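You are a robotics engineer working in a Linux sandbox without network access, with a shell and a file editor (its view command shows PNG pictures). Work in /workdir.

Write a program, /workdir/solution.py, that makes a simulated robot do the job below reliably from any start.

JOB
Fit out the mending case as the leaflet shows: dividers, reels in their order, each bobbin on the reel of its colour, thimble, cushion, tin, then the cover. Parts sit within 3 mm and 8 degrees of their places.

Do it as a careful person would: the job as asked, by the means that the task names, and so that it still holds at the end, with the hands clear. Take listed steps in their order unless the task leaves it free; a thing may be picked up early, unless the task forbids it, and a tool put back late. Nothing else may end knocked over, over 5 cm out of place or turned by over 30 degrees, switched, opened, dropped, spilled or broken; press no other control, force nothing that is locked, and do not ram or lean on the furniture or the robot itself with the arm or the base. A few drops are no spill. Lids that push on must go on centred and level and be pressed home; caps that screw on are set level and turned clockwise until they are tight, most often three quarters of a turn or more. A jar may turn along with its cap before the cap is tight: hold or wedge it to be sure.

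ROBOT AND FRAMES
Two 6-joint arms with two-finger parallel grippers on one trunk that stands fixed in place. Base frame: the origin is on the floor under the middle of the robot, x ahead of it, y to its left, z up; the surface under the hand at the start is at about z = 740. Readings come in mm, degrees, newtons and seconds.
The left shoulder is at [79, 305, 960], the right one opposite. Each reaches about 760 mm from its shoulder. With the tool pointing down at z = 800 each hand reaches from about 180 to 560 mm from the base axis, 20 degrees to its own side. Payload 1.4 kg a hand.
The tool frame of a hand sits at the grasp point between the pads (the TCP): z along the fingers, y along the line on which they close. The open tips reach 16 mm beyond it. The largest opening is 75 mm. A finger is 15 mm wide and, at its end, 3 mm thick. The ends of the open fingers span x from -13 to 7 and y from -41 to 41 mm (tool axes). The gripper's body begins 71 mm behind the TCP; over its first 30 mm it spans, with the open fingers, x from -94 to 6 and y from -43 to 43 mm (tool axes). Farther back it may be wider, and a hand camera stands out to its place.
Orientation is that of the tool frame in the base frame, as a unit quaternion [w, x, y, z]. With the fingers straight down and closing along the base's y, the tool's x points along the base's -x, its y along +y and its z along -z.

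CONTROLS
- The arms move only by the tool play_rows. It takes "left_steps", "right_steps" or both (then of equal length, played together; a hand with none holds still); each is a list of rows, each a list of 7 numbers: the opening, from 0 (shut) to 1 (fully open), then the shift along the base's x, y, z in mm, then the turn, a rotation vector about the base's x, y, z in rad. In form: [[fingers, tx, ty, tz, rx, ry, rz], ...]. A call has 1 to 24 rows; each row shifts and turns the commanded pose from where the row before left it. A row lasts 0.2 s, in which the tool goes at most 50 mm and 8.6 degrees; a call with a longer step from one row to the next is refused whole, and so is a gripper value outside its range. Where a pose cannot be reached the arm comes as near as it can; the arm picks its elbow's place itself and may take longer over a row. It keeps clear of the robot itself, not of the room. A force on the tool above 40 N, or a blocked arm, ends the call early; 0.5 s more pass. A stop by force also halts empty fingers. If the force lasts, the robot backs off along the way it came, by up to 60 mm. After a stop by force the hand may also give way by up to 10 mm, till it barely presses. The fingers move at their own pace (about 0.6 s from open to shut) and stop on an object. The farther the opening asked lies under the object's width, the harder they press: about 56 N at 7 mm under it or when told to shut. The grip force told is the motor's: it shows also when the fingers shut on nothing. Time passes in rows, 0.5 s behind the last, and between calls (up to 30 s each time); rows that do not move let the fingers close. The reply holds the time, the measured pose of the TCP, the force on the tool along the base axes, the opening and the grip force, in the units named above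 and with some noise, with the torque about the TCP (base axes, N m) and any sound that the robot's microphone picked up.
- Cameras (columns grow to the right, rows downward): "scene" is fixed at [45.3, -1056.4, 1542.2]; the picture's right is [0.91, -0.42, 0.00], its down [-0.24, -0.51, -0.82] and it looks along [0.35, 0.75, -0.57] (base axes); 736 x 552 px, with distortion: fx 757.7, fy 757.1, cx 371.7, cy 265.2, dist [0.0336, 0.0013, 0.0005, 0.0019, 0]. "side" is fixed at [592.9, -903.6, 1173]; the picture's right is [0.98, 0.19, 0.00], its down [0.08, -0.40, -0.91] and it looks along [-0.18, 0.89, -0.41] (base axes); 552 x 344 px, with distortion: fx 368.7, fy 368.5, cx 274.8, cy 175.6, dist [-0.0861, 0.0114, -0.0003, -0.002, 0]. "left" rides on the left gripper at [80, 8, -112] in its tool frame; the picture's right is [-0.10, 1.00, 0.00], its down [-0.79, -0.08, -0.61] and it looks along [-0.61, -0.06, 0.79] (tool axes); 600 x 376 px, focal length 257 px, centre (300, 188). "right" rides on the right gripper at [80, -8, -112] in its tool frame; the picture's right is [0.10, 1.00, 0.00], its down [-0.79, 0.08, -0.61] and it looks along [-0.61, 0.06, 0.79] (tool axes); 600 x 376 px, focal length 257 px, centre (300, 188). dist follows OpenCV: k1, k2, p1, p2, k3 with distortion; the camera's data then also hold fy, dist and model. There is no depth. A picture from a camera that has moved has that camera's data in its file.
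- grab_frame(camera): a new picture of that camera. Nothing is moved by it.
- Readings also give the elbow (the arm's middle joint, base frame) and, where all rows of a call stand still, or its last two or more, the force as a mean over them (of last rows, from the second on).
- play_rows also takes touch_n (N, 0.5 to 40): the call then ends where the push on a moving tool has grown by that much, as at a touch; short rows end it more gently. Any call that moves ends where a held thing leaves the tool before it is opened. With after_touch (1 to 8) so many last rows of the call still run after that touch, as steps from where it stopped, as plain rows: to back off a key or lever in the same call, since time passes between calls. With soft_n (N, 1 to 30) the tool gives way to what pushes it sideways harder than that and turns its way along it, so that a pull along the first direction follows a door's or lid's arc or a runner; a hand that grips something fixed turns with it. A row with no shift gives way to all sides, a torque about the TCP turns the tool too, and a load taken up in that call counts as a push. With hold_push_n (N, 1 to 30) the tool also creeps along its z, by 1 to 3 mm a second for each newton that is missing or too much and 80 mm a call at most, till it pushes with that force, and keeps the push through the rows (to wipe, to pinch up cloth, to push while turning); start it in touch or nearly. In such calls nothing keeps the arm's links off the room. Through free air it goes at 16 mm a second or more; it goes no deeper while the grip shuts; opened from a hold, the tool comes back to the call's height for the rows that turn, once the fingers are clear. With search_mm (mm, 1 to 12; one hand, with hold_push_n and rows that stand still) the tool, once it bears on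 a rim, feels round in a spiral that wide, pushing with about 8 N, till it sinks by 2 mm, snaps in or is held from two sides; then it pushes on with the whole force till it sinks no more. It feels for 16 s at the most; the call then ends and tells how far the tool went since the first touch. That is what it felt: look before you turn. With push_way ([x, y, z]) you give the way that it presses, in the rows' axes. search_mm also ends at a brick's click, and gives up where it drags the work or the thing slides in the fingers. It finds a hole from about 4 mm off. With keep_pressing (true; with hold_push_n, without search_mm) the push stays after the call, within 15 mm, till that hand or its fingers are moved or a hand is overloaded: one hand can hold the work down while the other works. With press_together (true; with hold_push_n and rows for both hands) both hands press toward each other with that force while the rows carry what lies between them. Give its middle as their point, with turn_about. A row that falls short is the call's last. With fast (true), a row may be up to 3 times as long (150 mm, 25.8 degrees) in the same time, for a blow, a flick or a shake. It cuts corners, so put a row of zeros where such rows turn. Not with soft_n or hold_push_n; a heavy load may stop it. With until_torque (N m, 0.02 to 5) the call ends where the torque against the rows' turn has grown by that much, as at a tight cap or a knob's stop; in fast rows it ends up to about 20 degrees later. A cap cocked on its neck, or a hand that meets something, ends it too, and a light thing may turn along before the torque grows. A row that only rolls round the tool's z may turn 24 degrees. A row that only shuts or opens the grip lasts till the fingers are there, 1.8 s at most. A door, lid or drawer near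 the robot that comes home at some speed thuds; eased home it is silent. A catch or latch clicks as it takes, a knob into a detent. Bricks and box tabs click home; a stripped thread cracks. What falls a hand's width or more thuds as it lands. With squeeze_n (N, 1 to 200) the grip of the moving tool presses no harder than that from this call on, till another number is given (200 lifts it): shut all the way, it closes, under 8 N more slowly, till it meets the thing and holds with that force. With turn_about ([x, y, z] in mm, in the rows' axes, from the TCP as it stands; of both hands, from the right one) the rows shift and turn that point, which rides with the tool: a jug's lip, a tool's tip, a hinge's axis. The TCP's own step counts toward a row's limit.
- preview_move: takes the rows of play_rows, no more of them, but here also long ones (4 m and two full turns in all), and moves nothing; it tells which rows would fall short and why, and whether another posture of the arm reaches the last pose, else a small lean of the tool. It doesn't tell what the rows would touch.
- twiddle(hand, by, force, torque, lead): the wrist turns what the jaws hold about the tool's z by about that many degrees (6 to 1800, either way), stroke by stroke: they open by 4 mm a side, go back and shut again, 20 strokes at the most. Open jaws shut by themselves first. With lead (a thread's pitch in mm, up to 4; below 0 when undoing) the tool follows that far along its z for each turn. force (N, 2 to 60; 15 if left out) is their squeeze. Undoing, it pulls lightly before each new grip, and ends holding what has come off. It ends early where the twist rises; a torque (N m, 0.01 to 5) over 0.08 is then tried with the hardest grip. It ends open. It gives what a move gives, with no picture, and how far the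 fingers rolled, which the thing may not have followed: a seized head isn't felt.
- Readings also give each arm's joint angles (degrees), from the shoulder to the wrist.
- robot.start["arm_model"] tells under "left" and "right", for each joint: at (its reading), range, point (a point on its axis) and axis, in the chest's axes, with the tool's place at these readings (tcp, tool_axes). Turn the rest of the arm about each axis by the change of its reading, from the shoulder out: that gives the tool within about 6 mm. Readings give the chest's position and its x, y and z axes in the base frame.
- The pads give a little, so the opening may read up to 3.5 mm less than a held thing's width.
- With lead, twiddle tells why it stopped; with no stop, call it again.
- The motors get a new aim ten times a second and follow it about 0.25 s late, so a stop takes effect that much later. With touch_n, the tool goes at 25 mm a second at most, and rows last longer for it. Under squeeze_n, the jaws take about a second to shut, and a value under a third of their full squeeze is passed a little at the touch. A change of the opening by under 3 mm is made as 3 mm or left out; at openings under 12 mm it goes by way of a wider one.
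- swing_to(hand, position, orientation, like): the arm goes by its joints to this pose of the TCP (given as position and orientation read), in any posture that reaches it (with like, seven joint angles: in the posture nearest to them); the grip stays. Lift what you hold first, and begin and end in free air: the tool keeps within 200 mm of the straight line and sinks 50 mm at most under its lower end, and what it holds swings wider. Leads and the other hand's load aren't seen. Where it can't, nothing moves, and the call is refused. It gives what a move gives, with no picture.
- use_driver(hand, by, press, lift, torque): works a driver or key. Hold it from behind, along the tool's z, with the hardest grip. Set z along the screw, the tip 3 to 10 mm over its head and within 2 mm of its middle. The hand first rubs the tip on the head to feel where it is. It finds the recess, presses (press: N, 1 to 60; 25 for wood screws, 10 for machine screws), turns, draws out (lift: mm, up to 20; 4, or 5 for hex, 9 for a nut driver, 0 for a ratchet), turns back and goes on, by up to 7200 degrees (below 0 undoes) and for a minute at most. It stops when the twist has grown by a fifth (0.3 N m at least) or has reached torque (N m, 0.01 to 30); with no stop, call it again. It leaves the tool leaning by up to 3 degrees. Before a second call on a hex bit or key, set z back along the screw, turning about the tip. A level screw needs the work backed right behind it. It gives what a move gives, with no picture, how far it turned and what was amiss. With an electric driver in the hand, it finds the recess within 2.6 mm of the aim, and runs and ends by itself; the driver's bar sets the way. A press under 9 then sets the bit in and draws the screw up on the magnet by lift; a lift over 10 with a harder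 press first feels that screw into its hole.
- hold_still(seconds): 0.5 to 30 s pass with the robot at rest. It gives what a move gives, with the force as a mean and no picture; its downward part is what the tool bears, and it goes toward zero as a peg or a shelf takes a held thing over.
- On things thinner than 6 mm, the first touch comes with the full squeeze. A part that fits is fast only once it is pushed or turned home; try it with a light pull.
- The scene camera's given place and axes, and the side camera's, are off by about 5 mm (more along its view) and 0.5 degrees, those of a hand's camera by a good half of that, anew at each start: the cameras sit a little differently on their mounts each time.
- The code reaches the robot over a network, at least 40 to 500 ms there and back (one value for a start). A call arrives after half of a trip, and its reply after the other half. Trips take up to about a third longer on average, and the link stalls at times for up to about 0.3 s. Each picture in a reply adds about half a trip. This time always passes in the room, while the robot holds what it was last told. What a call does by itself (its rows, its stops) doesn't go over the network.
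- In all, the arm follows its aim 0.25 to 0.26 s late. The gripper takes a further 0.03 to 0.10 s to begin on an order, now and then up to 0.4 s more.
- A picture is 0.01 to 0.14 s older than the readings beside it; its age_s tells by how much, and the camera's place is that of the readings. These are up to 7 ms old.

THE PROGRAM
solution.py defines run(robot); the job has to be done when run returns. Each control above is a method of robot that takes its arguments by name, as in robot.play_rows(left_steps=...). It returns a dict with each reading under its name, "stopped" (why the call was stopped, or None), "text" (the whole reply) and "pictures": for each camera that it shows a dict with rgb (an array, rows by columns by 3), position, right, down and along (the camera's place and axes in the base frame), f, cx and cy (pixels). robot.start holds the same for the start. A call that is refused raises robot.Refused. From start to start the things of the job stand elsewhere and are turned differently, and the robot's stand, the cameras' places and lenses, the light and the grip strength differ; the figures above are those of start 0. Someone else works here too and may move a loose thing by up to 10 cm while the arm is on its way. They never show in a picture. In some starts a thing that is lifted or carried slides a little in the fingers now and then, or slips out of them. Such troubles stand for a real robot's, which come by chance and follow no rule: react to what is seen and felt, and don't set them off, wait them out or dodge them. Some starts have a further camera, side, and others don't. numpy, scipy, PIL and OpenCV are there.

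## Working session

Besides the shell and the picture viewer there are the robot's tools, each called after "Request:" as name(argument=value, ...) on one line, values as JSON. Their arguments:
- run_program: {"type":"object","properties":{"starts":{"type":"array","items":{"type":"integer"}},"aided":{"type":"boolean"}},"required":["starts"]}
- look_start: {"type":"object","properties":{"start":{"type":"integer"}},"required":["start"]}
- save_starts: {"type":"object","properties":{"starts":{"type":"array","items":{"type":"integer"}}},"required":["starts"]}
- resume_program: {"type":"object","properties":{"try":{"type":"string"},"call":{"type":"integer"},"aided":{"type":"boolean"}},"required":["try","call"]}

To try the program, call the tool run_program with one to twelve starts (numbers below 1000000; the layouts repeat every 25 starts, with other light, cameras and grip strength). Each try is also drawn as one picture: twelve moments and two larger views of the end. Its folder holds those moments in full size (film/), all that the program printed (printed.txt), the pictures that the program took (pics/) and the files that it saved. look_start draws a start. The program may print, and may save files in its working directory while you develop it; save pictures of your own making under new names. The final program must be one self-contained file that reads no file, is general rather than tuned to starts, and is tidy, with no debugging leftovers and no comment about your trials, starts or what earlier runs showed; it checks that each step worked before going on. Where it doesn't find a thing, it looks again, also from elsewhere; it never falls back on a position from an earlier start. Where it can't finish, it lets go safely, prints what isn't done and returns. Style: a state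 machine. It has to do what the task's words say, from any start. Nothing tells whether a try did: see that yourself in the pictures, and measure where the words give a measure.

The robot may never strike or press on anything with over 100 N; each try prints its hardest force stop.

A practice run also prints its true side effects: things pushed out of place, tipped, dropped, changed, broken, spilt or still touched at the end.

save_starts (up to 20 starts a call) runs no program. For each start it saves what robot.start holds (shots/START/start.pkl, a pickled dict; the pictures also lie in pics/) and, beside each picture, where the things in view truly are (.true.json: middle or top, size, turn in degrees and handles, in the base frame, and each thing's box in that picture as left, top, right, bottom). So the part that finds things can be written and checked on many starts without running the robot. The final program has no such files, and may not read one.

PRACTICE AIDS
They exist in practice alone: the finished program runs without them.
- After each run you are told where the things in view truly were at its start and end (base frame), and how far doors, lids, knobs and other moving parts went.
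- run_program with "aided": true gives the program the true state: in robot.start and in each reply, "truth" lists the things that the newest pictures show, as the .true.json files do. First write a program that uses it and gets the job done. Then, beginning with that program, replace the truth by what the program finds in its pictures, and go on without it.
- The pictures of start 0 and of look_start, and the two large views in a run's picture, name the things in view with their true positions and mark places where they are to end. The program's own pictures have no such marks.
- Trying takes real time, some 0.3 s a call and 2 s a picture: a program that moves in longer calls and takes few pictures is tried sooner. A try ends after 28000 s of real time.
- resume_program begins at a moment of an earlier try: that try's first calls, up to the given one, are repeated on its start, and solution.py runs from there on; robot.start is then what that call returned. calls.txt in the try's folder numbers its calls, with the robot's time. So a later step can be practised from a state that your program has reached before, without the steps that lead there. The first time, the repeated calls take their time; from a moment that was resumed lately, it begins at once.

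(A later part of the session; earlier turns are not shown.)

View /workdir/runs/003_start0/film.png

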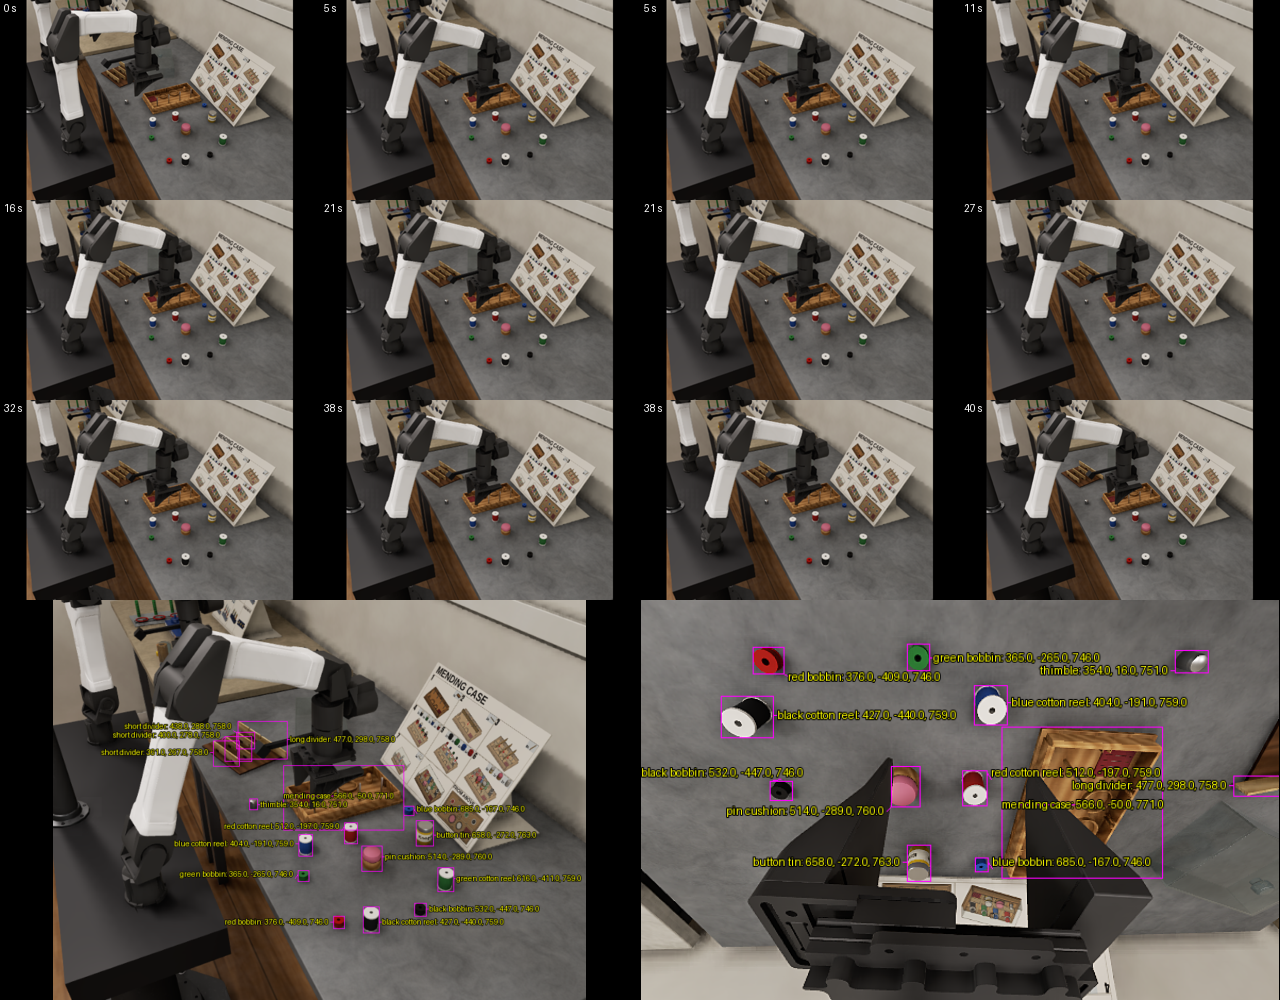

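```bash
cd /workdir; grep -n -A14 "time: 2.7" runs/003_start0/printed.txt | cut -c1-200 | tail -3; grep -n -B1 -A3 -i "row" runs/003_start0/printed.txt | cut -c1-600 | head -20; tail -48 runs/003_start0/printed.txt | head -24; ls -la /workdir /workdir/pics
```

```text
45-0.7039697170257568 taken ['stopped', 'text', 'taken', 'truth', 'pictures'] ['right']
46:0.16270875930786133 right hand would fall short: row 1 (row 1: joint 4 at its end (1 is at the shoulder); short by 177.0 mm and 0.0 degrees; no clear posture reaches the last pose from here) ['stopped', 'text', 'right hand would fall short', 'truth', 'pictures']
47-0.65 3.6 [390.4, -244.6, 922.4] [8.3, 24.3, 0.0, 88.0, 67.5, 89.8, 8.3] [2.7, -0.4, -0.2]
48-0.64 4.4 [391.4, -244.8, 922.2] [8.3, 24.5, 0.0, 87.8, 67.6, 89.8, 8.3] [-1.2, 0.0, -1.4]
49-0.71 5.2 [391.8, -244.8, 921.4] [8.3, 24.8, 0.0, 87.7, 67.6, 89.8, 8.3] [-1.8, -0.2, -0.8]
0.65 3.6 [390.4, -244.6, 922.4] [8.3, 24.3, 0.0, 88.0, 67.5, 89.8, 8.3] [2.7, -0.4, -0.2]
0.64 4.4 [391.4, -244.8, 922.2] [8.3, 24.5, 0.0, 87.8, 67.6, 89.8, 8.3] [-1.2, 0.0, -1.4]
0.71 5.2 [391.8, -244.8, 921.4] [8.3, 24.8, 0.0, 87.7, 67.6, 89.8, 8.3] [-1.8, -0.2, -0.8]
1.11 5.9 [394.4, -244.5, 922.8] [8.3, 25.1, 0.0, 86.8, 67.9, 89.8, 8.2] [-2.1, -0.7, -1.4]
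0.78 6.7 [394.9, -244.4, 923.0] [8.3, 25.2, 0.0, 86.7, 67.9, 89.8, 8.2] [-1.9, 0.0, -1.1]
0.71 7.5 [396.1, -244.4, 923.1] [8.2, 25.5, 0.0, 86.2, 68.1, 89.8, 8.2] [-2.1, 0.0, -0.1]
0.7 8.2 [396.3, -244.6, 922.5] [8.3, 25.6, 0.0, 86.2, 68.1, 89.8, 8.2] [-2.1, -0.2, 0.3]
0.74 9.0 [397.9, -244.9, 922.6] [8.2, 25.9, 0.0, 85.7, 68.2, 89.8, 8.1] [-2.1, 0.6, -0.1]
0.54 9.8 [398.2, -244.7, 922.7] [8.2, 26.0, 0.0, 85.6, 68.3, 89.8, 8.1] [-1.7, -1.2, -0.6]
0.65 10.6 [399.7, -244.7, 922.8] [8.1, 26.2, 0.0, 85.2, 68.4, 89.8, 8.1] [-3.3, 0.0, -0.4]
1.07 11.3 [399.9, -244.4, 922.4] [8.2, 26.4, 0.0, 85.1, 68.5, 89.8, 8.1] [-2.5, 0.8, 0.0]
0.65 12.1 [402.3, -244.4, 922.5] [8.1, 26.9, 0.0, 84.3, 68.7, 89.8, 8.0] [-2.9, -0.2, -0.2]
0.72 12.9 [401.3, -244.5, 922.1] [8.1, 26.8, 0.0, 84.5, 68.7, 89.8, 8.0] [2.6, 0.8, 0.9]
0.68 13.7 [399.9, -244.8, 921.8] [8.1, 26.7, 0.0, 84.8, 68.6, 89.8, 8.0] [1.5, 0.7, 0.4]
0.74 14.5 [398.8, -244.7, 921.4] [8.2, 26.5, 0.0, 85.2, 68.5, 89.8, 8.1] [2.4, 0.1, 0.5]
0.78 15.2 [397.1, -245.1, 921.4] [8.1, 26.1, 0.0, 85.8, 68.3, 89.8, 8.0] [2.8, 1.1, -0.1]
0.85 16.0 [396.4, -245.8, 921.5] [8.0, 25.8, 0.0, 86.2, 68.2, 89.8, 8.0] [4.1, 0.5, 1.0]
1.16 16.8 [395.5, -245.4, 922.1] [8.1, 25.6, 0.0, 86.4, 68.1, 89.8, 8.0] [1.3, 0.5, 0.8]
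0.67 17.6 [394.5, -244.6, 921.9] [8.3, 25.5, 0.0, 86.6, 68.1, 89.8, 8.1] [0.2, 0.7, -0.1]
0.68 18.3 [393.6, -244.6, 921.4] [8.3, 25.2, 0.0, 86.9, 67.9, 89.8, 8.1] [2.1, 0.1, -0.1]
0.8 19.1 [392.6, -245.1, 921.9] [8.2, 25.0, 0.0, 87.2, 67.9, 89.8, 8.0] [3.9, 0.3, 0.5]
0.76 19.9 [391.3, -245.0, 921.5] [8.3, 24.8, 0.0, 87.6, 67.7, 89.8, 8.1] [2.6, 0.8, -0.3]
0.69 20.7 [391.1, -245.3, 921.9] [8.3, 24.7, 0.0, 87.7, 67.8, 89.8, 8.0] [2.2, -0.2, 0.3]
0.69 21.4 [390.1, -245.1, 922.5] [8.3, 24.4, 0.0, 87.9, 67.8, 89.8, 8.1] [2.2, 0.8, 0.7]
/workdir:
total 36
drwxr-xr-x  8 agent agent 4096 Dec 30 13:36 .
drwxr-xr-x 22 root  root  4096 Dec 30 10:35 ..
drwxr-xr-x  2 agent agent 4096 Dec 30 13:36 dev
drwxr-xr-x  2 agent agent 4096 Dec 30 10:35 pics
drwxr-xr-x  3 agent agent 4096 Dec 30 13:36 runs
drwxr-xr-x 27 agent agent 4096 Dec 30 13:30 shots
-rw-r--r--  1 agent agent 1608 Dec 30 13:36 solution.py
drwxr-xr-x  3 agent agent 4096 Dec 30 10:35 start0
drwxr-xr-x  2 agent agent 4096 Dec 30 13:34 v

/workdir/pics:
total 8
drwxr-xr-x 2 agent agent 4096 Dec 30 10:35 .
drwxr-xr-x 8 agent agent 4096 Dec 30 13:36 ..
```

```bash
cd /workdir; cat > dev/kin.py <<'EOF'
import numpy as np
from scipy.spatial.transform import Rotation as Rot
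rad=np.radians; deg=np.degrees
def rx(a): return Rot.from_rotvec([rad(a),0,0]).as_matrix()
def ry(a): return Rot.from_rotvec([0,rad(a),0]).as_matrix()
def rz(a): return Rot.from_rotvec([0,0,rad(a)]).as_matrix()
def pose(R=np.eye(3),p=(0,0,0)):
    T=np.eye(4); T[:3,:3]=R; T[:3,3]=p; return T
def inv(T):
    return pose(T[:3,:3].T,-T[:3,:3].T@T[:3,3])
SIDE={'left':1,'right':-1}
L1,L2,BEND,L3,TOOL=264.0,252.2,13.76,74.0,np.array([44.0,0,166.3])
def ik(side,T):
    R,p=T[:3,:3],T[:3,3]
    w=p-R@TOOL-np.array([60,300*SIDE[side],960])
    a1=deg(np.arctan2(w[1],w[0]))
    pitch,a5,a6=Rot.from_matrix(rz(-a1)@R).as_euler('YXZ',degrees=True)
    pitch%=360
    r=np.hypot(w[0],w[1])-20-L3*np.sin(rad(pitch)); z=w[2]-L3*np.cos(rad(pitch))
    d=np.hypot(r,z)
    c=(d*d-L1*L1-L2*L2)/(2*L1*L2)
    e=np.arccos(np.clip(c,-1,1))
    a2=deg(np.arctan2(r,z)-np.arctan2(L2*np.sin(e),L1+L2*np.cos(e)))
    a3=deg(e)+BEND
    return np.array([a1,a2,a3,pitch-a2-a3,a5,a6]),d
def fk(side,q):
    a1,a2,a3,a4,a5,a6=q
    p=a2+a3+a4
    v=np.array([20.,0,0])+ry(a2)@[0,0,L1]+ry(a2+a3-BEND)@[0,0,L2]+ry(p)@[0,0,L3]
    R=rz(a1)@ry(p)@rx(a5)@rz(a6)
    return pose(R,np.array([60,300*SIDE[side],960])+rz(a1)@v+R@TOOL)
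def read_pose(r,side):
    q=r[side+'_orientation']
    return pose(Rot.from_quat([q[1],q[2],q[3],q[0]]).as_matrix(),r[side+'_position'])
def down(yaw=0,tilt=0): return rz(yaw)@ry(180-tilt)
def cam_pose(p):
    R=np.array([p['right'],p['down'],p['along']]).T
    u,_,v=np.linalg.svd(R)
    return pose(u@v,p['position'])
EOF
cat > dev/t1.py <<'EOF'
from kin import *
import pickle
np.set_printoptions(precision=2,suppress=True)
for s in range(0,25,3):
    d=pickle.load(open(f'../shots/{s}/start.pkl','rb'))
    for side in SIDE:
        T=read_pose(d,side)
        print(side,T[:3,3],ik(side,T)[0],d[side+'_joint angles'],d['chest position'],(inv(T)@cam_pose(d['pictures'][side]))[:3,3],round(d['pictures'][side]['f'],1))
EOF
cd dev; python3 t1.py
```

```text
left [304.5 383.9 960.9] [ 15.99   6.34 102.26  71.38  -0.47  15.76] [-15.9, 6.2, 0.0, 102.4, 71.3, 90.4, -15.8] [-0.1, 0.3, 960.0] [  79.2     7.81 -112.18] 256.8
right [ 309.4 -244.6 1002.6] [10.58  5.88 93.27 80.81 -0.23 10.47] [10.6, 5.9, 0.0, 93.3, 80.8, 89.8, 10.4] [-0.1, 0.3, 960.0] [  79.62   -7.9  -110.93] 256.8
left [315.6 238.4 996.6] [-11.72   7.25  93.06  79.49  -0.16 -11.61] [11.7, 7.4, 0.0, 93.0, 79.6, 90.1, 11.6] [0.2, -0.0, 960.0] [  79.67    6.96 -112.31] 256.8
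right [321.8 -89.5 959.8] [34.56 21.92 82.91 75.01 -0.03 34.22] [34.5, 21.8, 0.0, 83.0, 75.0, 90.0, 34.3] [0.2, -0.0, 960.0] [  80.03   -8.7  -110.78] 256.8
left [322.3  88.3 960.4] [-34.53  22.12  82.52  75.17   0.28 -34.42] [34.6, 22.1, 0.0, 82.6, 75.1, 89.7, 34.4] [-0.1, -0.2, 960.0] [  79.62    7.57 -111.95] 256.8
right [ 296.2 -154.2  999.4] [27.45  9.65 89.7  80.61 -0.1  27.34] [27.4, 9.7, 0.0, 89.7, 80.6, 89.9, 27.4] [-0.1, -0.2, 960.0] [  79.52   -7.72 -111.02] 256.8
left [312.6 119.  960.6] [-31.29  16.38  90.17  73.17   0.23 -31.18] [31.3, 16.3, 0.0, 90.2, 73.2, 89.8, 31.2] [0.0, 0.0, 960.0] [  79.39    8.07 -112.01] 256.8
right [ 338.2 -204.8  960.6] [16.34 13.79 93.45 72.44 -0.27 16.23] [16.4, 13.8, 0.0, 93.5, 72.4, 89.8, 16.3] [0.0, 0.0, 960.0] [  79.67   -7.27 -111.07] 256.8
left [353.5 176.5 959.4] [-20.18  19.27  86.64  74.03  -0.15 -20.07] [20.1, 19.3, 0.0, 86.6, 74.1, 90.1, 20.0] [0.1, -0.0, 960.0] [  78.79    8.47 -112.44] 256.8
right [ 300.5 -145.4  987.7] [28.38 11.16 90.55 78.12 -0.3  28.26] [28.4, 11.1, 0.0, 90.7, 78.1, 89.7, 28.2] [0.1, -0.0, 960.0] [  80.12   -7.88 -110.75] 256.8
left [276.8 445.  983.3] [28.85  5.37 98.2  76.05 -0.45 28.63] [-28.9, 5.4, 0.0, 98.2, 76.1, 90.4, -28.7] [0.1, 0.1, 960.0] [  80.15    6.94 -112.1 ] 256.8
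right [ 295.7 -155.1  991.4] [27.27  9.16 92.07 78.51 -0.25 27.15] [27.3, 9.2, 0.0, 92.0, 78.5, 89.8, 27.1] [0.1, 0.1, 960.0] [  79.69   -8.07 -111.11] 256.8
left [305.  135.5 960.7] [-29.53  13.32  94.07  72.59   0.26 -29.42] [29.6, 13.4, 0.0, 94.0, 72.6, 89.8, 29.5] [0.1, -0.0, 959.9] [  81.04    7.49 -112.07] 256.8
right [ 262.7 -456.   982.8] [-32.04   4.01  99.81  75.88   0.49 -31.93] [-32.1, 3.9, 0.0, 99.9, 75.8, 90.5, -31.9] [0.1, -0.0, 959.9] [  80.59   -8.07 -110.83] 256.8
left [274.7 442.2 958.5] [ 28.59   5.31 103.97  70.76  -0.41  28.37] [-28.6, 5.3, 0.0, 104.0, 70.7, 90.4, -28.4] [-0.1, -0.0, 960.0] [  79.22    7.59 -111.74] 256.8
right [ 244.8 -481.   986.8] [-38.05   3.87  99.05  76.66   0.54 -37.94] [-38.1, 3.9, 0.0, 99.0, 76.7, 90.5, -38.0] [-0.1, -0.0, 960.0] [  79.59   -8.09 -111.21] 256.8
left [313.4 116.1 985.7] [-31.63  16.89  83.81  79.02   0.23 -31.52] [31.7, 16.9, 0.0, 83.7, 79.1, 89.8, 31.6] [-0.0, 0.0, 960.0] [  79.69    6.67 -112.  ] 256.8
right [ 335.6 -207.6  959.6] [16.03 13.32 94.31 72.31 -0.22 15.92] [16.0, 13.3, 0.0, 94.4, 72.3, 89.8, 15.9] [-0.0, 0.0, 960.0] [  80.02   -8.2  -110.93] 256.8
```

```bash
cd /workdir; cat > dev/harness.py <<'EOF'
import pickle, os, time
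from kin import *
class Arm:
    def __init__(s,bot,side):
        s.bot=bot; s.side=side; s.grip=1.0
    @property
    def T(s): return read_pose(s.bot.last,s.side)
    def rows(s,A,B,step=45,turn=7.5,joint=False):
        out=[]
        if joint:
            qa,qb=ik(s.side,A)[0],ik(s.side,B)[0]
            n=1
            while True:
                P=[A]+[fk(s.side,qa+(qb-qa)*k/n) for k in range(1,n)]+[B]
                if all(np.linalg.norm(b[:3,3]-a[:3,3])<=step and Rot.from_matrix(b[:3,:3]@a[:3,:3].T).magnitude()<=rad(turn) for a,b in zip(P,P[1:])): break
                n+=1
            return [[s.grip,*(b[:3,3]-a[:3,3]),*Rot.from_matrix(b[:3,:3]@a[:3,:3].T).as_rotvec()] for a,b in zip(P,P[1:])]
        d=B[:3,3]-A[:3,3]; w=Rot.from_matrix(B[:3,:3]@A[:3,:3].T).as_rotvec()
        n=int(max(1,np.ceil(np.linalg.norm(d)/step),np.ceil(deg(np.linalg.norm(w))/turn)))
        return [[s.grip,*(d/n),*(w/n)]]*n
    def play(s,rows,**kw):
        rows=[[float(x) for x in r] for r in rows]
        for i in range(0,len(rows),24):
            r=s.bot.call('play_rows',**{s.side+'_steps':rows[i:i+24]},**kw)
            if r['stopped']: s.bot.log('STOP',r['stopped']); break
        return r
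    def go(s,B,step=45,turn=7.5,joint=False,**kw):
        return s.play(s.rows(s.T,B,step,turn,joint),**kw)
    def by(s,d,step=45,**kw):
        B=s.T; B[:3,3]+=d
        return s.go(B,step,**kw)
    def jaws(s,g,**kw):
        s.grip=g; return s.play([[g,0,0,0,0,0,0]],**kw)
    def shot(s,tag=''): return s.bot.shot(s.side,tag)
class Bot:
    def __init__(s,robot):
        s.robot=robot; s.last=robot.start; s.left=Arm(s,'left'); s.right=Arm(s,'right'); s.shots=[]; s.f=open('log.txt','w')
    def log(s,*a):
        print(*a,file=s.f,flush=True)
    def call(s,name,**kw):
        r=getattr(s.robot,name)(**kw)
        if 'left_position' in r: s.last=r
        return r
    def shot(s,cam,tag=''):
        r=s.robot.grab_frame(camera=cam)
        d=dict(tag=tag,cam=cam,pic=r['pictures'][cam],truth=r.get('truth'),read={k:v for k,v in s.last.items() if k not in('pictures','text','truth')})
        s.shots.append(d); return d
    def save(s):
        pickle.dump(s.shots,open('shots.pkl','wb'))
np.set_printoptions(precision=2,suppress=True,linewidth=200)
EOF
cat > solution.py <<'EOF'
import sys,os
sys.path.insert(0,'/workdir/dev')
from harness import *
def run(robot):
    print(os.getcwd())
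    b=Bot(robot)
    T={t['name']:t for t in robot.start['truth']}
    c=np.array(T['mending case']['centre'])
    L,R=b.left,b.right
    L.go(pose(down(20),[270,400,960]),joint=True)
    R.go(pose(down(0),[300,-250,960]),joint=True)
    def look(A,p,yaw,tilt=0,tag=''):
        B=pose(down(yaw,tilt),p); q,d=ik(A.side,B)
        if d>510 or abs(q[3])>86 or abs(q[5])>115: b.log('skip',p,yaw,q,d); return
        A.go(B,joint=True); b.call('hold_still',seconds=0.5); b.log(p,yaw,tilt,A.T[:3,3],b.last[A.side+'_ft_force']); A.shot(tag)
    for p,yaw,tilt in [([430,-80,900],0,0),([430,20,900],0,0),([430,20,840],0,0),([440,-50,830],0,0),([440,80,835],20,0),([400,20,830],0,20),([430,-40,880],45,0),([420,0,850],90,0),([420,-60,835],90,0),([420,80,835],90,0),([420,20,900],110,0),([430,20,880],-40,0),([440,-30,835],-50,0),([430,20,900],0,-20)]:
        look(R,p,yaw,tilt,'case')
    b.shot('scene')
    for p,yaw,tilt in [([330,-200,860],0,0),([290,-320,820],0,0),([290,-470,820],0,0),([450,-180,820],0,0),([300,-20,830],40,0),([300,-300,960],0,0)]:
        look(R,p,yaw,tilt,'parts')
    for p,yaw,tilt in [([330,320,900],0,0),([330,320,820],0,0),([380,300,810],-15,0),([300,330,805],-15,20),([330,320,830],-90,0),([330,320,830],70,0),([380,380,820],-30,0),([500,400,900],0,20),([520,400,880],0,35),([450,400,950],0,25)]:
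        look(L,p,yaw,tilt,'rack')
    for p,yaw,tilt in [([430,100,900],0,0),([430,60,840],-90,0),([430,0,840],-100,0),([430,60,835],-45,0)]:
        look(L,p,yaw,tilt,'case')
    b.save()
EOF
```

```text
(no output)
```

Request:
run_program(starts=[2], aided=true)

```text
start 2: the program ran to its end; ended at 92 s after 87 calls; force stops 0; side effects: none; picture: runs/004_start2/film.png
truly, at the start (base frame, mm): mending case middle [430.0, 22.0, 771.0], turned -91.0 degrees; long divider middle [371.0, 305.0, 758.0], turned -105.0 degrees; short divider middle [255.0, 335.0, 758.0], turned -105.0 degrees; short divider middle [293.0, 325.0, 758.0], turned -105.0 degrees; short divider middle [332.0, 315.0, 758.0], turned -105.0 degrees; red cotton reel middle [318.0, 16.0, 759.0], turned 164.0 degrees; red bobbin middle [286.0, -158.0, 746.0], turned -21.0 degrees; blue cotton reel middle [444.0, -452.0, 759.0], turned -163.0 degrees; blue bobbin middle [530.0, -385.0, 746.0], turned 9.0 degrees; green cotton reel middle [423.0, -195.0, 759.0], turned -142.0 degrees; green bobbin middle [479.0, -173.0, 746.0], turned -44.0 degrees; black cotton reel middle [332.0, -229.0, 759.0], turned -133.0 degrees; black bobbin middle [259.0, 7.0, 746.0], turned -114.0 degrees; thimble middle [275.0, -45.0, 751.0], turned 156.0 degrees; pin cushion middle [268.0, -319.0, 760.0], turned 124.0 degrees; button tin middle [264.0, -471.0, 763.0], turned 172.0 degrees
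truly, at the end (base frame, mm): mending case middle [430.0, 22.0, 771.0], turned -91.0 degrees; long divider middle [371.0, 305.0, 758.0], turned -105.0 degrees; short divider middle [255.0, 335.0, 758.0], turned -105.0 degrees; short divider middle [293.0, 325.0, 758.0], turned -105.0 degrees; short divider middle [332.0, 315.0, 758.0], turned -105.0 degrees; red cotton reel middle [318.0, 16.0, 759.0], turned 164.0 degrees; red bobbin middle [286.0, -158.0, 746.0], turned -21.0 degrees; blue cotton reel middle [444.0, -452.0, 759.0], turned -163.0 degrees; blue bobbin middle [530.0, -385.0, 746.0], turned 9.0 degrees; green cotton reel middle [423.0, -195.0, 759.0], turned -142.0 degrees; green bobbin middle [479.0, -173.0, 746.0], turned -44.0 degrees; black cotton reel middle [332.0, -229.0, 759.0], turned -133.0 degrees; black bobbin middle [259.0, 7.0, 746.0], turned -114.0 degrees; thimble middle [275.0, -45.0, 751.0], turned 156.0 degrees; pin cushion middle [268.0, -319.0, 760.0], turned 124.0 degrees; button tin middle [264.0, -471.0, 763.0], turned 172.0 degrees
/workdir/runs/004_start2
```

```bash
cd /workdir; cat runs/004_start2/log.txt; cat > dev/view.py <<'EOF'
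import pickle,sys,cv2,numpy as np
def sheet(ims,name,cols=3,scale=1.0,labels=None):
    ims=[cv2.resize(i,None,fx=scale,fy=scale,interpolation=cv2.INTER_CUBIC if scale>1 else cv2.INTER_AREA) if scale!=1 else i.copy() for i in ims]
    h=max(i.shape[0] for i in ims); w=max(i.shape[1] for i in ims)
    rows=(len(ims)+cols-1)//cols
    W=np.zeros((rows*h,min(cols,len(ims))*w,3),np.uint8)
    for k,i in enumerate(ims):
        if i.ndim==2: i=np.dstack([i]*3)
        i=np.ascontiguousarray(i)
        if labels is not None: cv2.putText(i,str(labels[k]),(4,16),0,0.5,(255,255,0),1,cv2.LINE_AA)
        y,x=(k//cols)*h,(k%cols)*w
        W[y:y+i.shape[0],x:x+i.shape[1]]=i
    cv2.imwrite('/workdir/v/'+name+'.png',W[...,::-1])
def load(run):
    import glob
    return pickle.load(open(glob.glob(f'/workdir/runs/{int(run):03d}_*/shots.pkl')[0],'rb'))
if __name__=='__main__':
    S=load(sys.argv[1]); idx=eval(sys.argv[2])
    sheet([S[i]['pic']['rgb'] for i in idx],'a',int(sys.argv[3]) if len(sys.argv)>3 else 3,float(sys.argv[4]) if len(sys.argv)>4 else 1,[f"{i} {S[i]['tag']}" for i in idx])
EOF
python3 dev/view.py 4 "range(12)"
```

```text
[430, -80, 900] 0 0 [432.1 -82.6 899.2] [-4.4, -2.4, 0.0]
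skip [430, 20, 900] 0 [37.7  70.29 13.76 95.95  0.   37.7 ] 534.5782282934737
skip [430, 20, 840] 0 [37.7  76.56 13.76 89.68  0.   37.7 ] 517.4339399047856
[440, -50, 830] 0 0 [437.2 -49.6 831.2] [-2.3, -1.2, 0.8]
skip [440, 80, 835] 20 [43.16 78.32 13.76 87.92  0.   23.16] 569.3746046090326
[400, 20, 830] 0 20 [399.6  20.7 827. ] [-0.2, 0.0, 0.1]
[430, -40, 880] 45 0 [430.6 -40.3 879. ] [2.4, 3.3, 0.4]
[420, 0, 850] 90 0 [419.9   1.  852.2] [1.6, 0.4, 0.6]
[420, -60, 835] 90 0 [420.3 -60.  833.8] [2.2, 1.4, -0.4]
skip [420, 80, 835] 90 [ 49.67  77.86  13.76  88.38   0.   -40.33] 548.4719305319244
skip [420, 20, 900] 110 [ 46.33  62.54  27.79  89.67   0.   -63.67] 512.3359658268054
[430, 20, 880] -40 0 [430.3  19.2 882.4] [-4.5, -3.0, -0.5]
[440, -30, 835] -50 0 [440.  -31.1 834. ] [1.9, 1.5, -0.4]
skip [430, 20, 900] 0 [ 34.35  75.02  13.76 107.94 -11.13  32.71] 588.4195758710486
[330, -200, 860] 0 0 [ 331.3 -200.9  860.4] [1.0, 1.2, -0.3]
[290, -320, 820] 0 0 [ 289.2 -319.5  820.5] [0.8, 0.6, -0.1]
[290, -470, 820] 0 0 [ 290.3 -468.9  820.3] [-2.0, 0.4, -0.6]
[450, -180, 820] 0 0 [ 452.4 -180.5  818.1] [-3.6, -1.1, 0.1]
[300, -20, 830] 40 0 [297.  -21.7 830.1] [1.2, 1.6, -0.1]
[300, -300, 960] 0 0 [ 299.2 -296.3  960.2] [1.6, -0.8, 0.6]
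[330, 320, 900] 0 0 [329.3 320.9 899.9] [-0.1, 0.1, 0.9]
[330, 320, 820] 0 0 [329.4 320.5 820. ] [0.1, -0.3, 1.1]
[380, 300, 810] -15 0 [379.8 299.4 810.6] [-2.2, 0.2, 0.2]
[300, 330, 805] -15 20 [301.1 329.9 805. ] [1.1, -0.4, 0.8]
[330, 320, 830] -90 0 [329.6 320.8 830.3] [-2.2, 1.2, 0.2]
[330, 320, 830] 70 0 [329.6 319.7 829.5] [-0.9, 0.3, 0.0]
[380, 380, 820] -30 0 [380.4 380.3 819.8] [-0.1, -0.1, 0.0]
[500, 400, 900] 0 20 [500.4 400.  900.6] [-1.9, -0.4, -0.5]
[520, 400, 880] 0 35 [518.9 399.6 879.2] [1.9, 0.7, -0.5]
[450, 400, 950] 0 25 [452.7 400.5 950.3] [0.5, 0.1, -0.6]
[430, 100, 900] 0 0 [426.6  96.2 901.1] [-2.4, 1.3, 0.0]
[430, 60, 840] -90 0 [431.1  63.6 841. ] [0.2, 0.9, -0.4]
[430, 0, 840] -100 0 [430.1  -2.6 838.6] [-2.4, 2.2, 0.2]
[430, 60, 835] -45 0 [429.9  63.4 834. ] [3.2, -1.7, -0.1]
```

View /workdir/v/a.png

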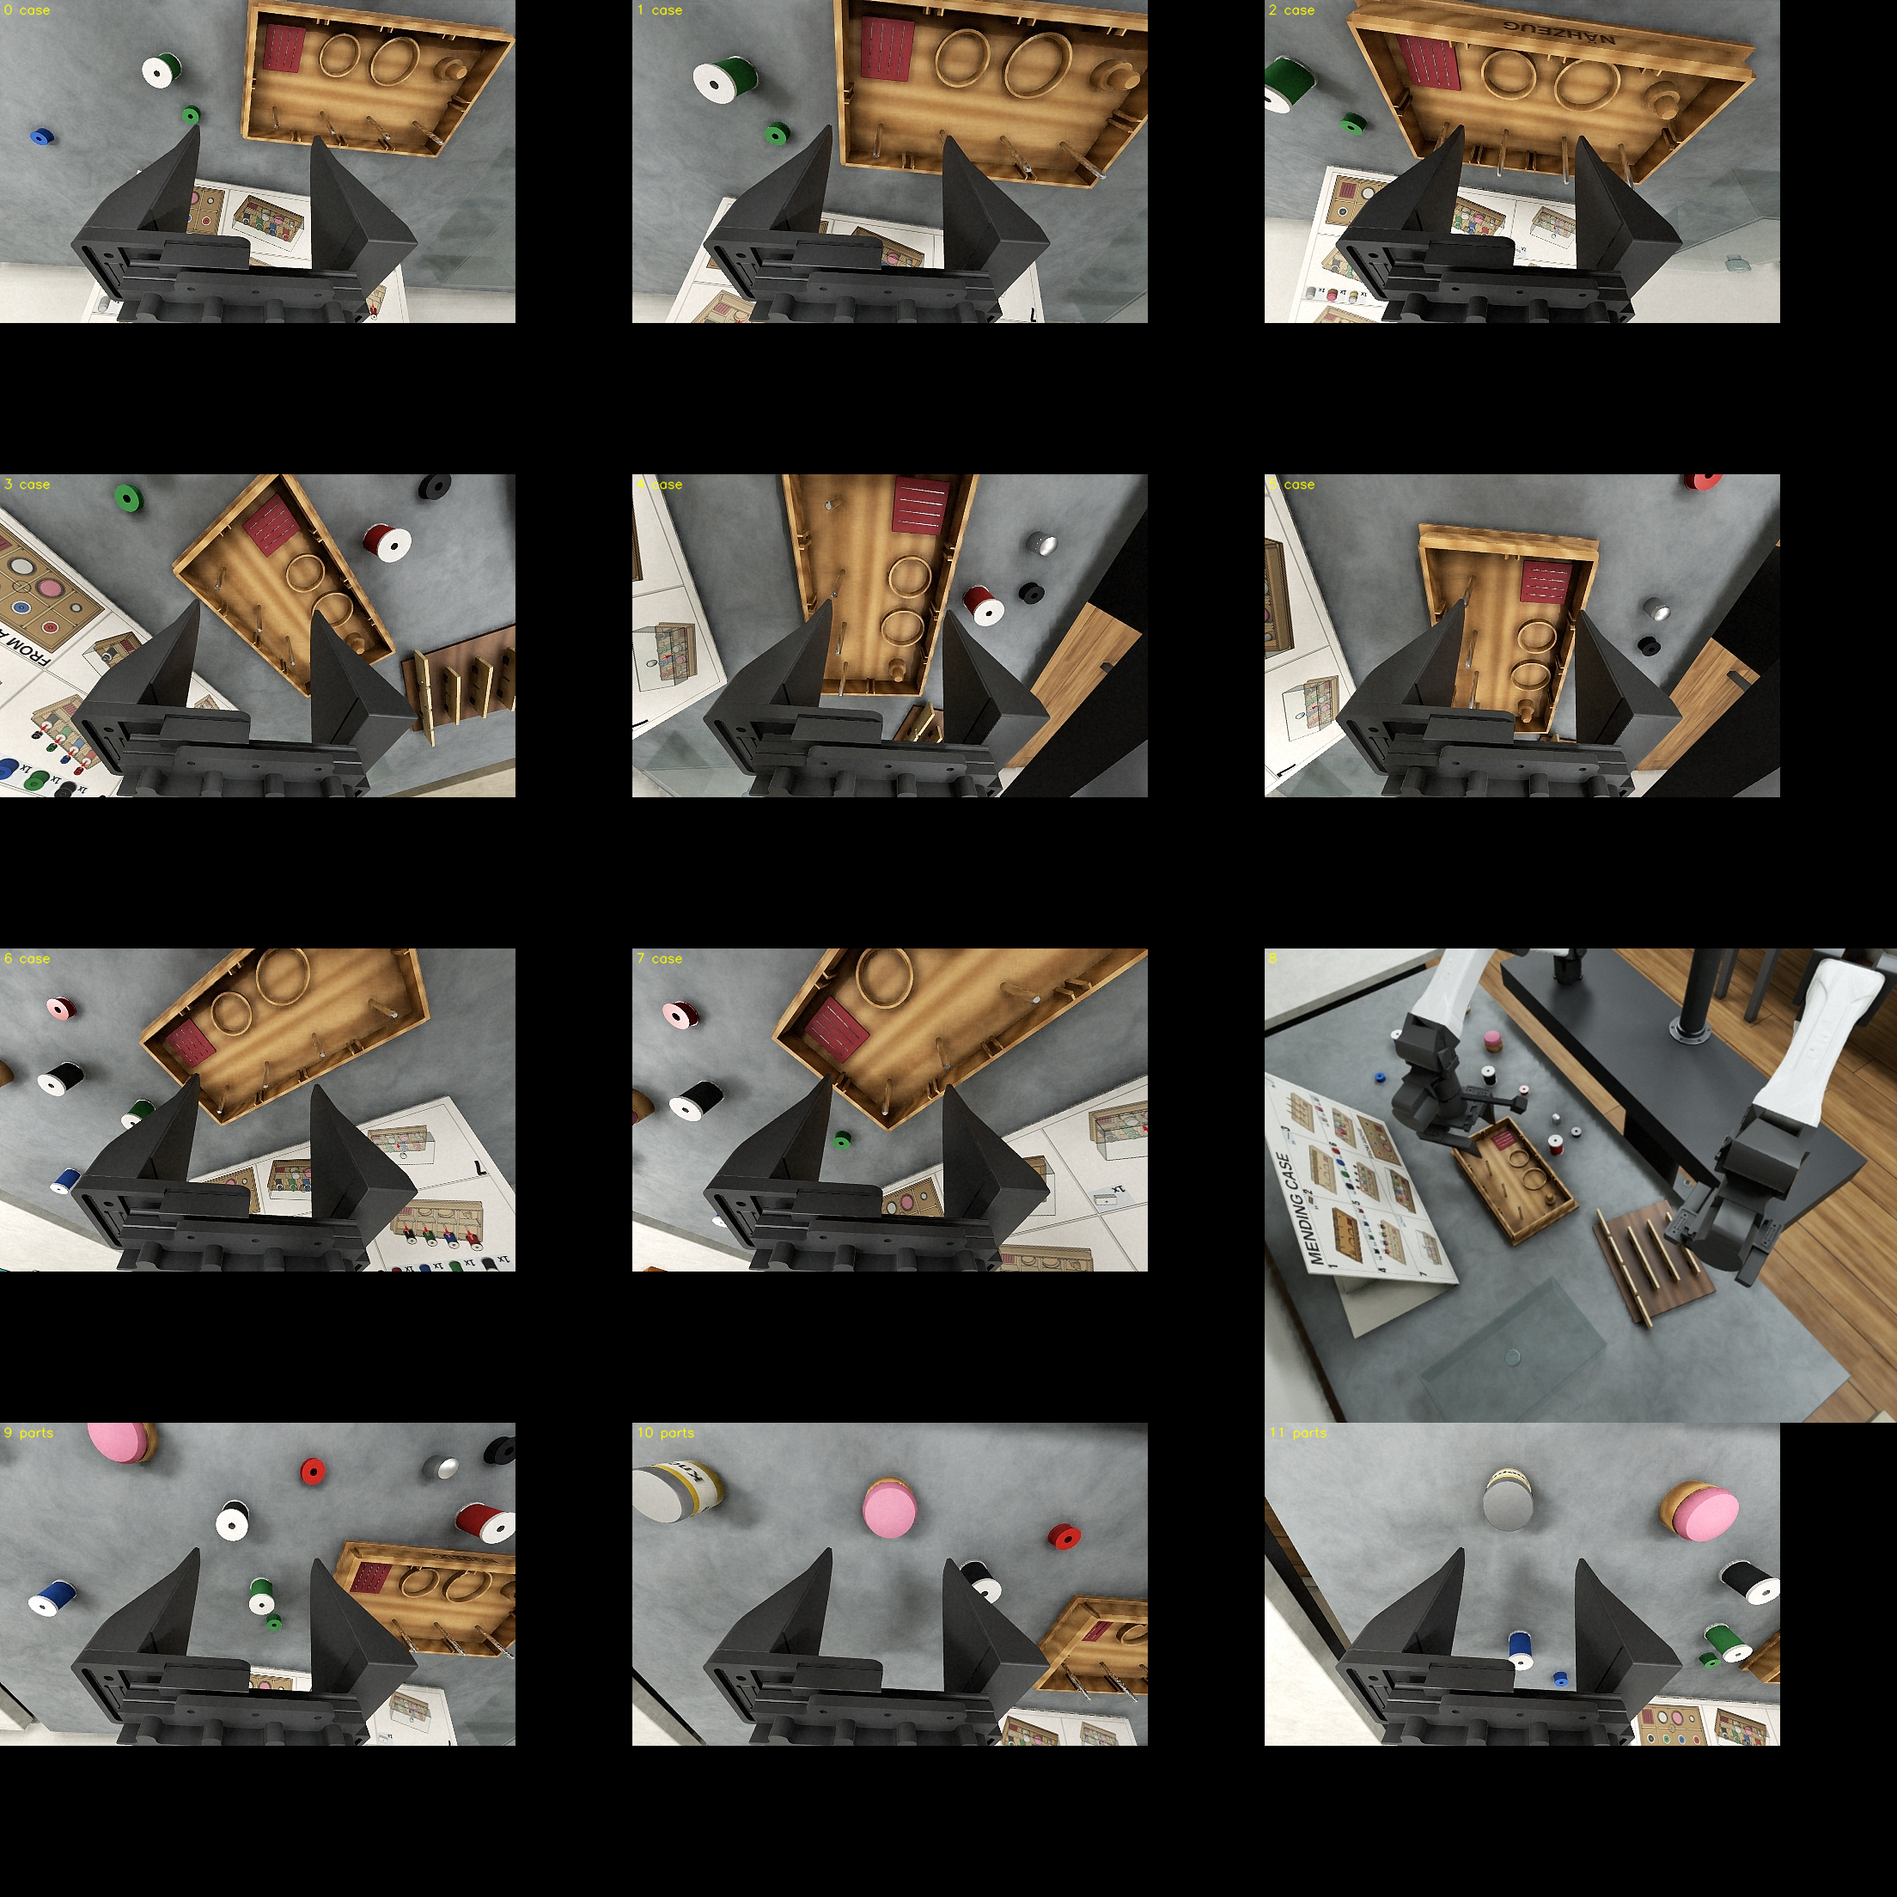

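```bash
cd /workdir; python3 - <<'EOF'
import sys; sys.path.insert(0,'dev')
from view import *
S=load(4)
sheet([S[1]['pic']['rgb'][:230,220:600],S[2]['pic']['rgb'][:230,90:470],S[4]['pic']['rgb'][:230,100:480],S[7]['pic']['rgb'][:230,140:520]],'a',2,2.6)
sheet([S[i]['pic']['rgb'] for i in range(15,24)],'b',3,1,list(range(15,24)))
EOF
```

```text
(no output)
```

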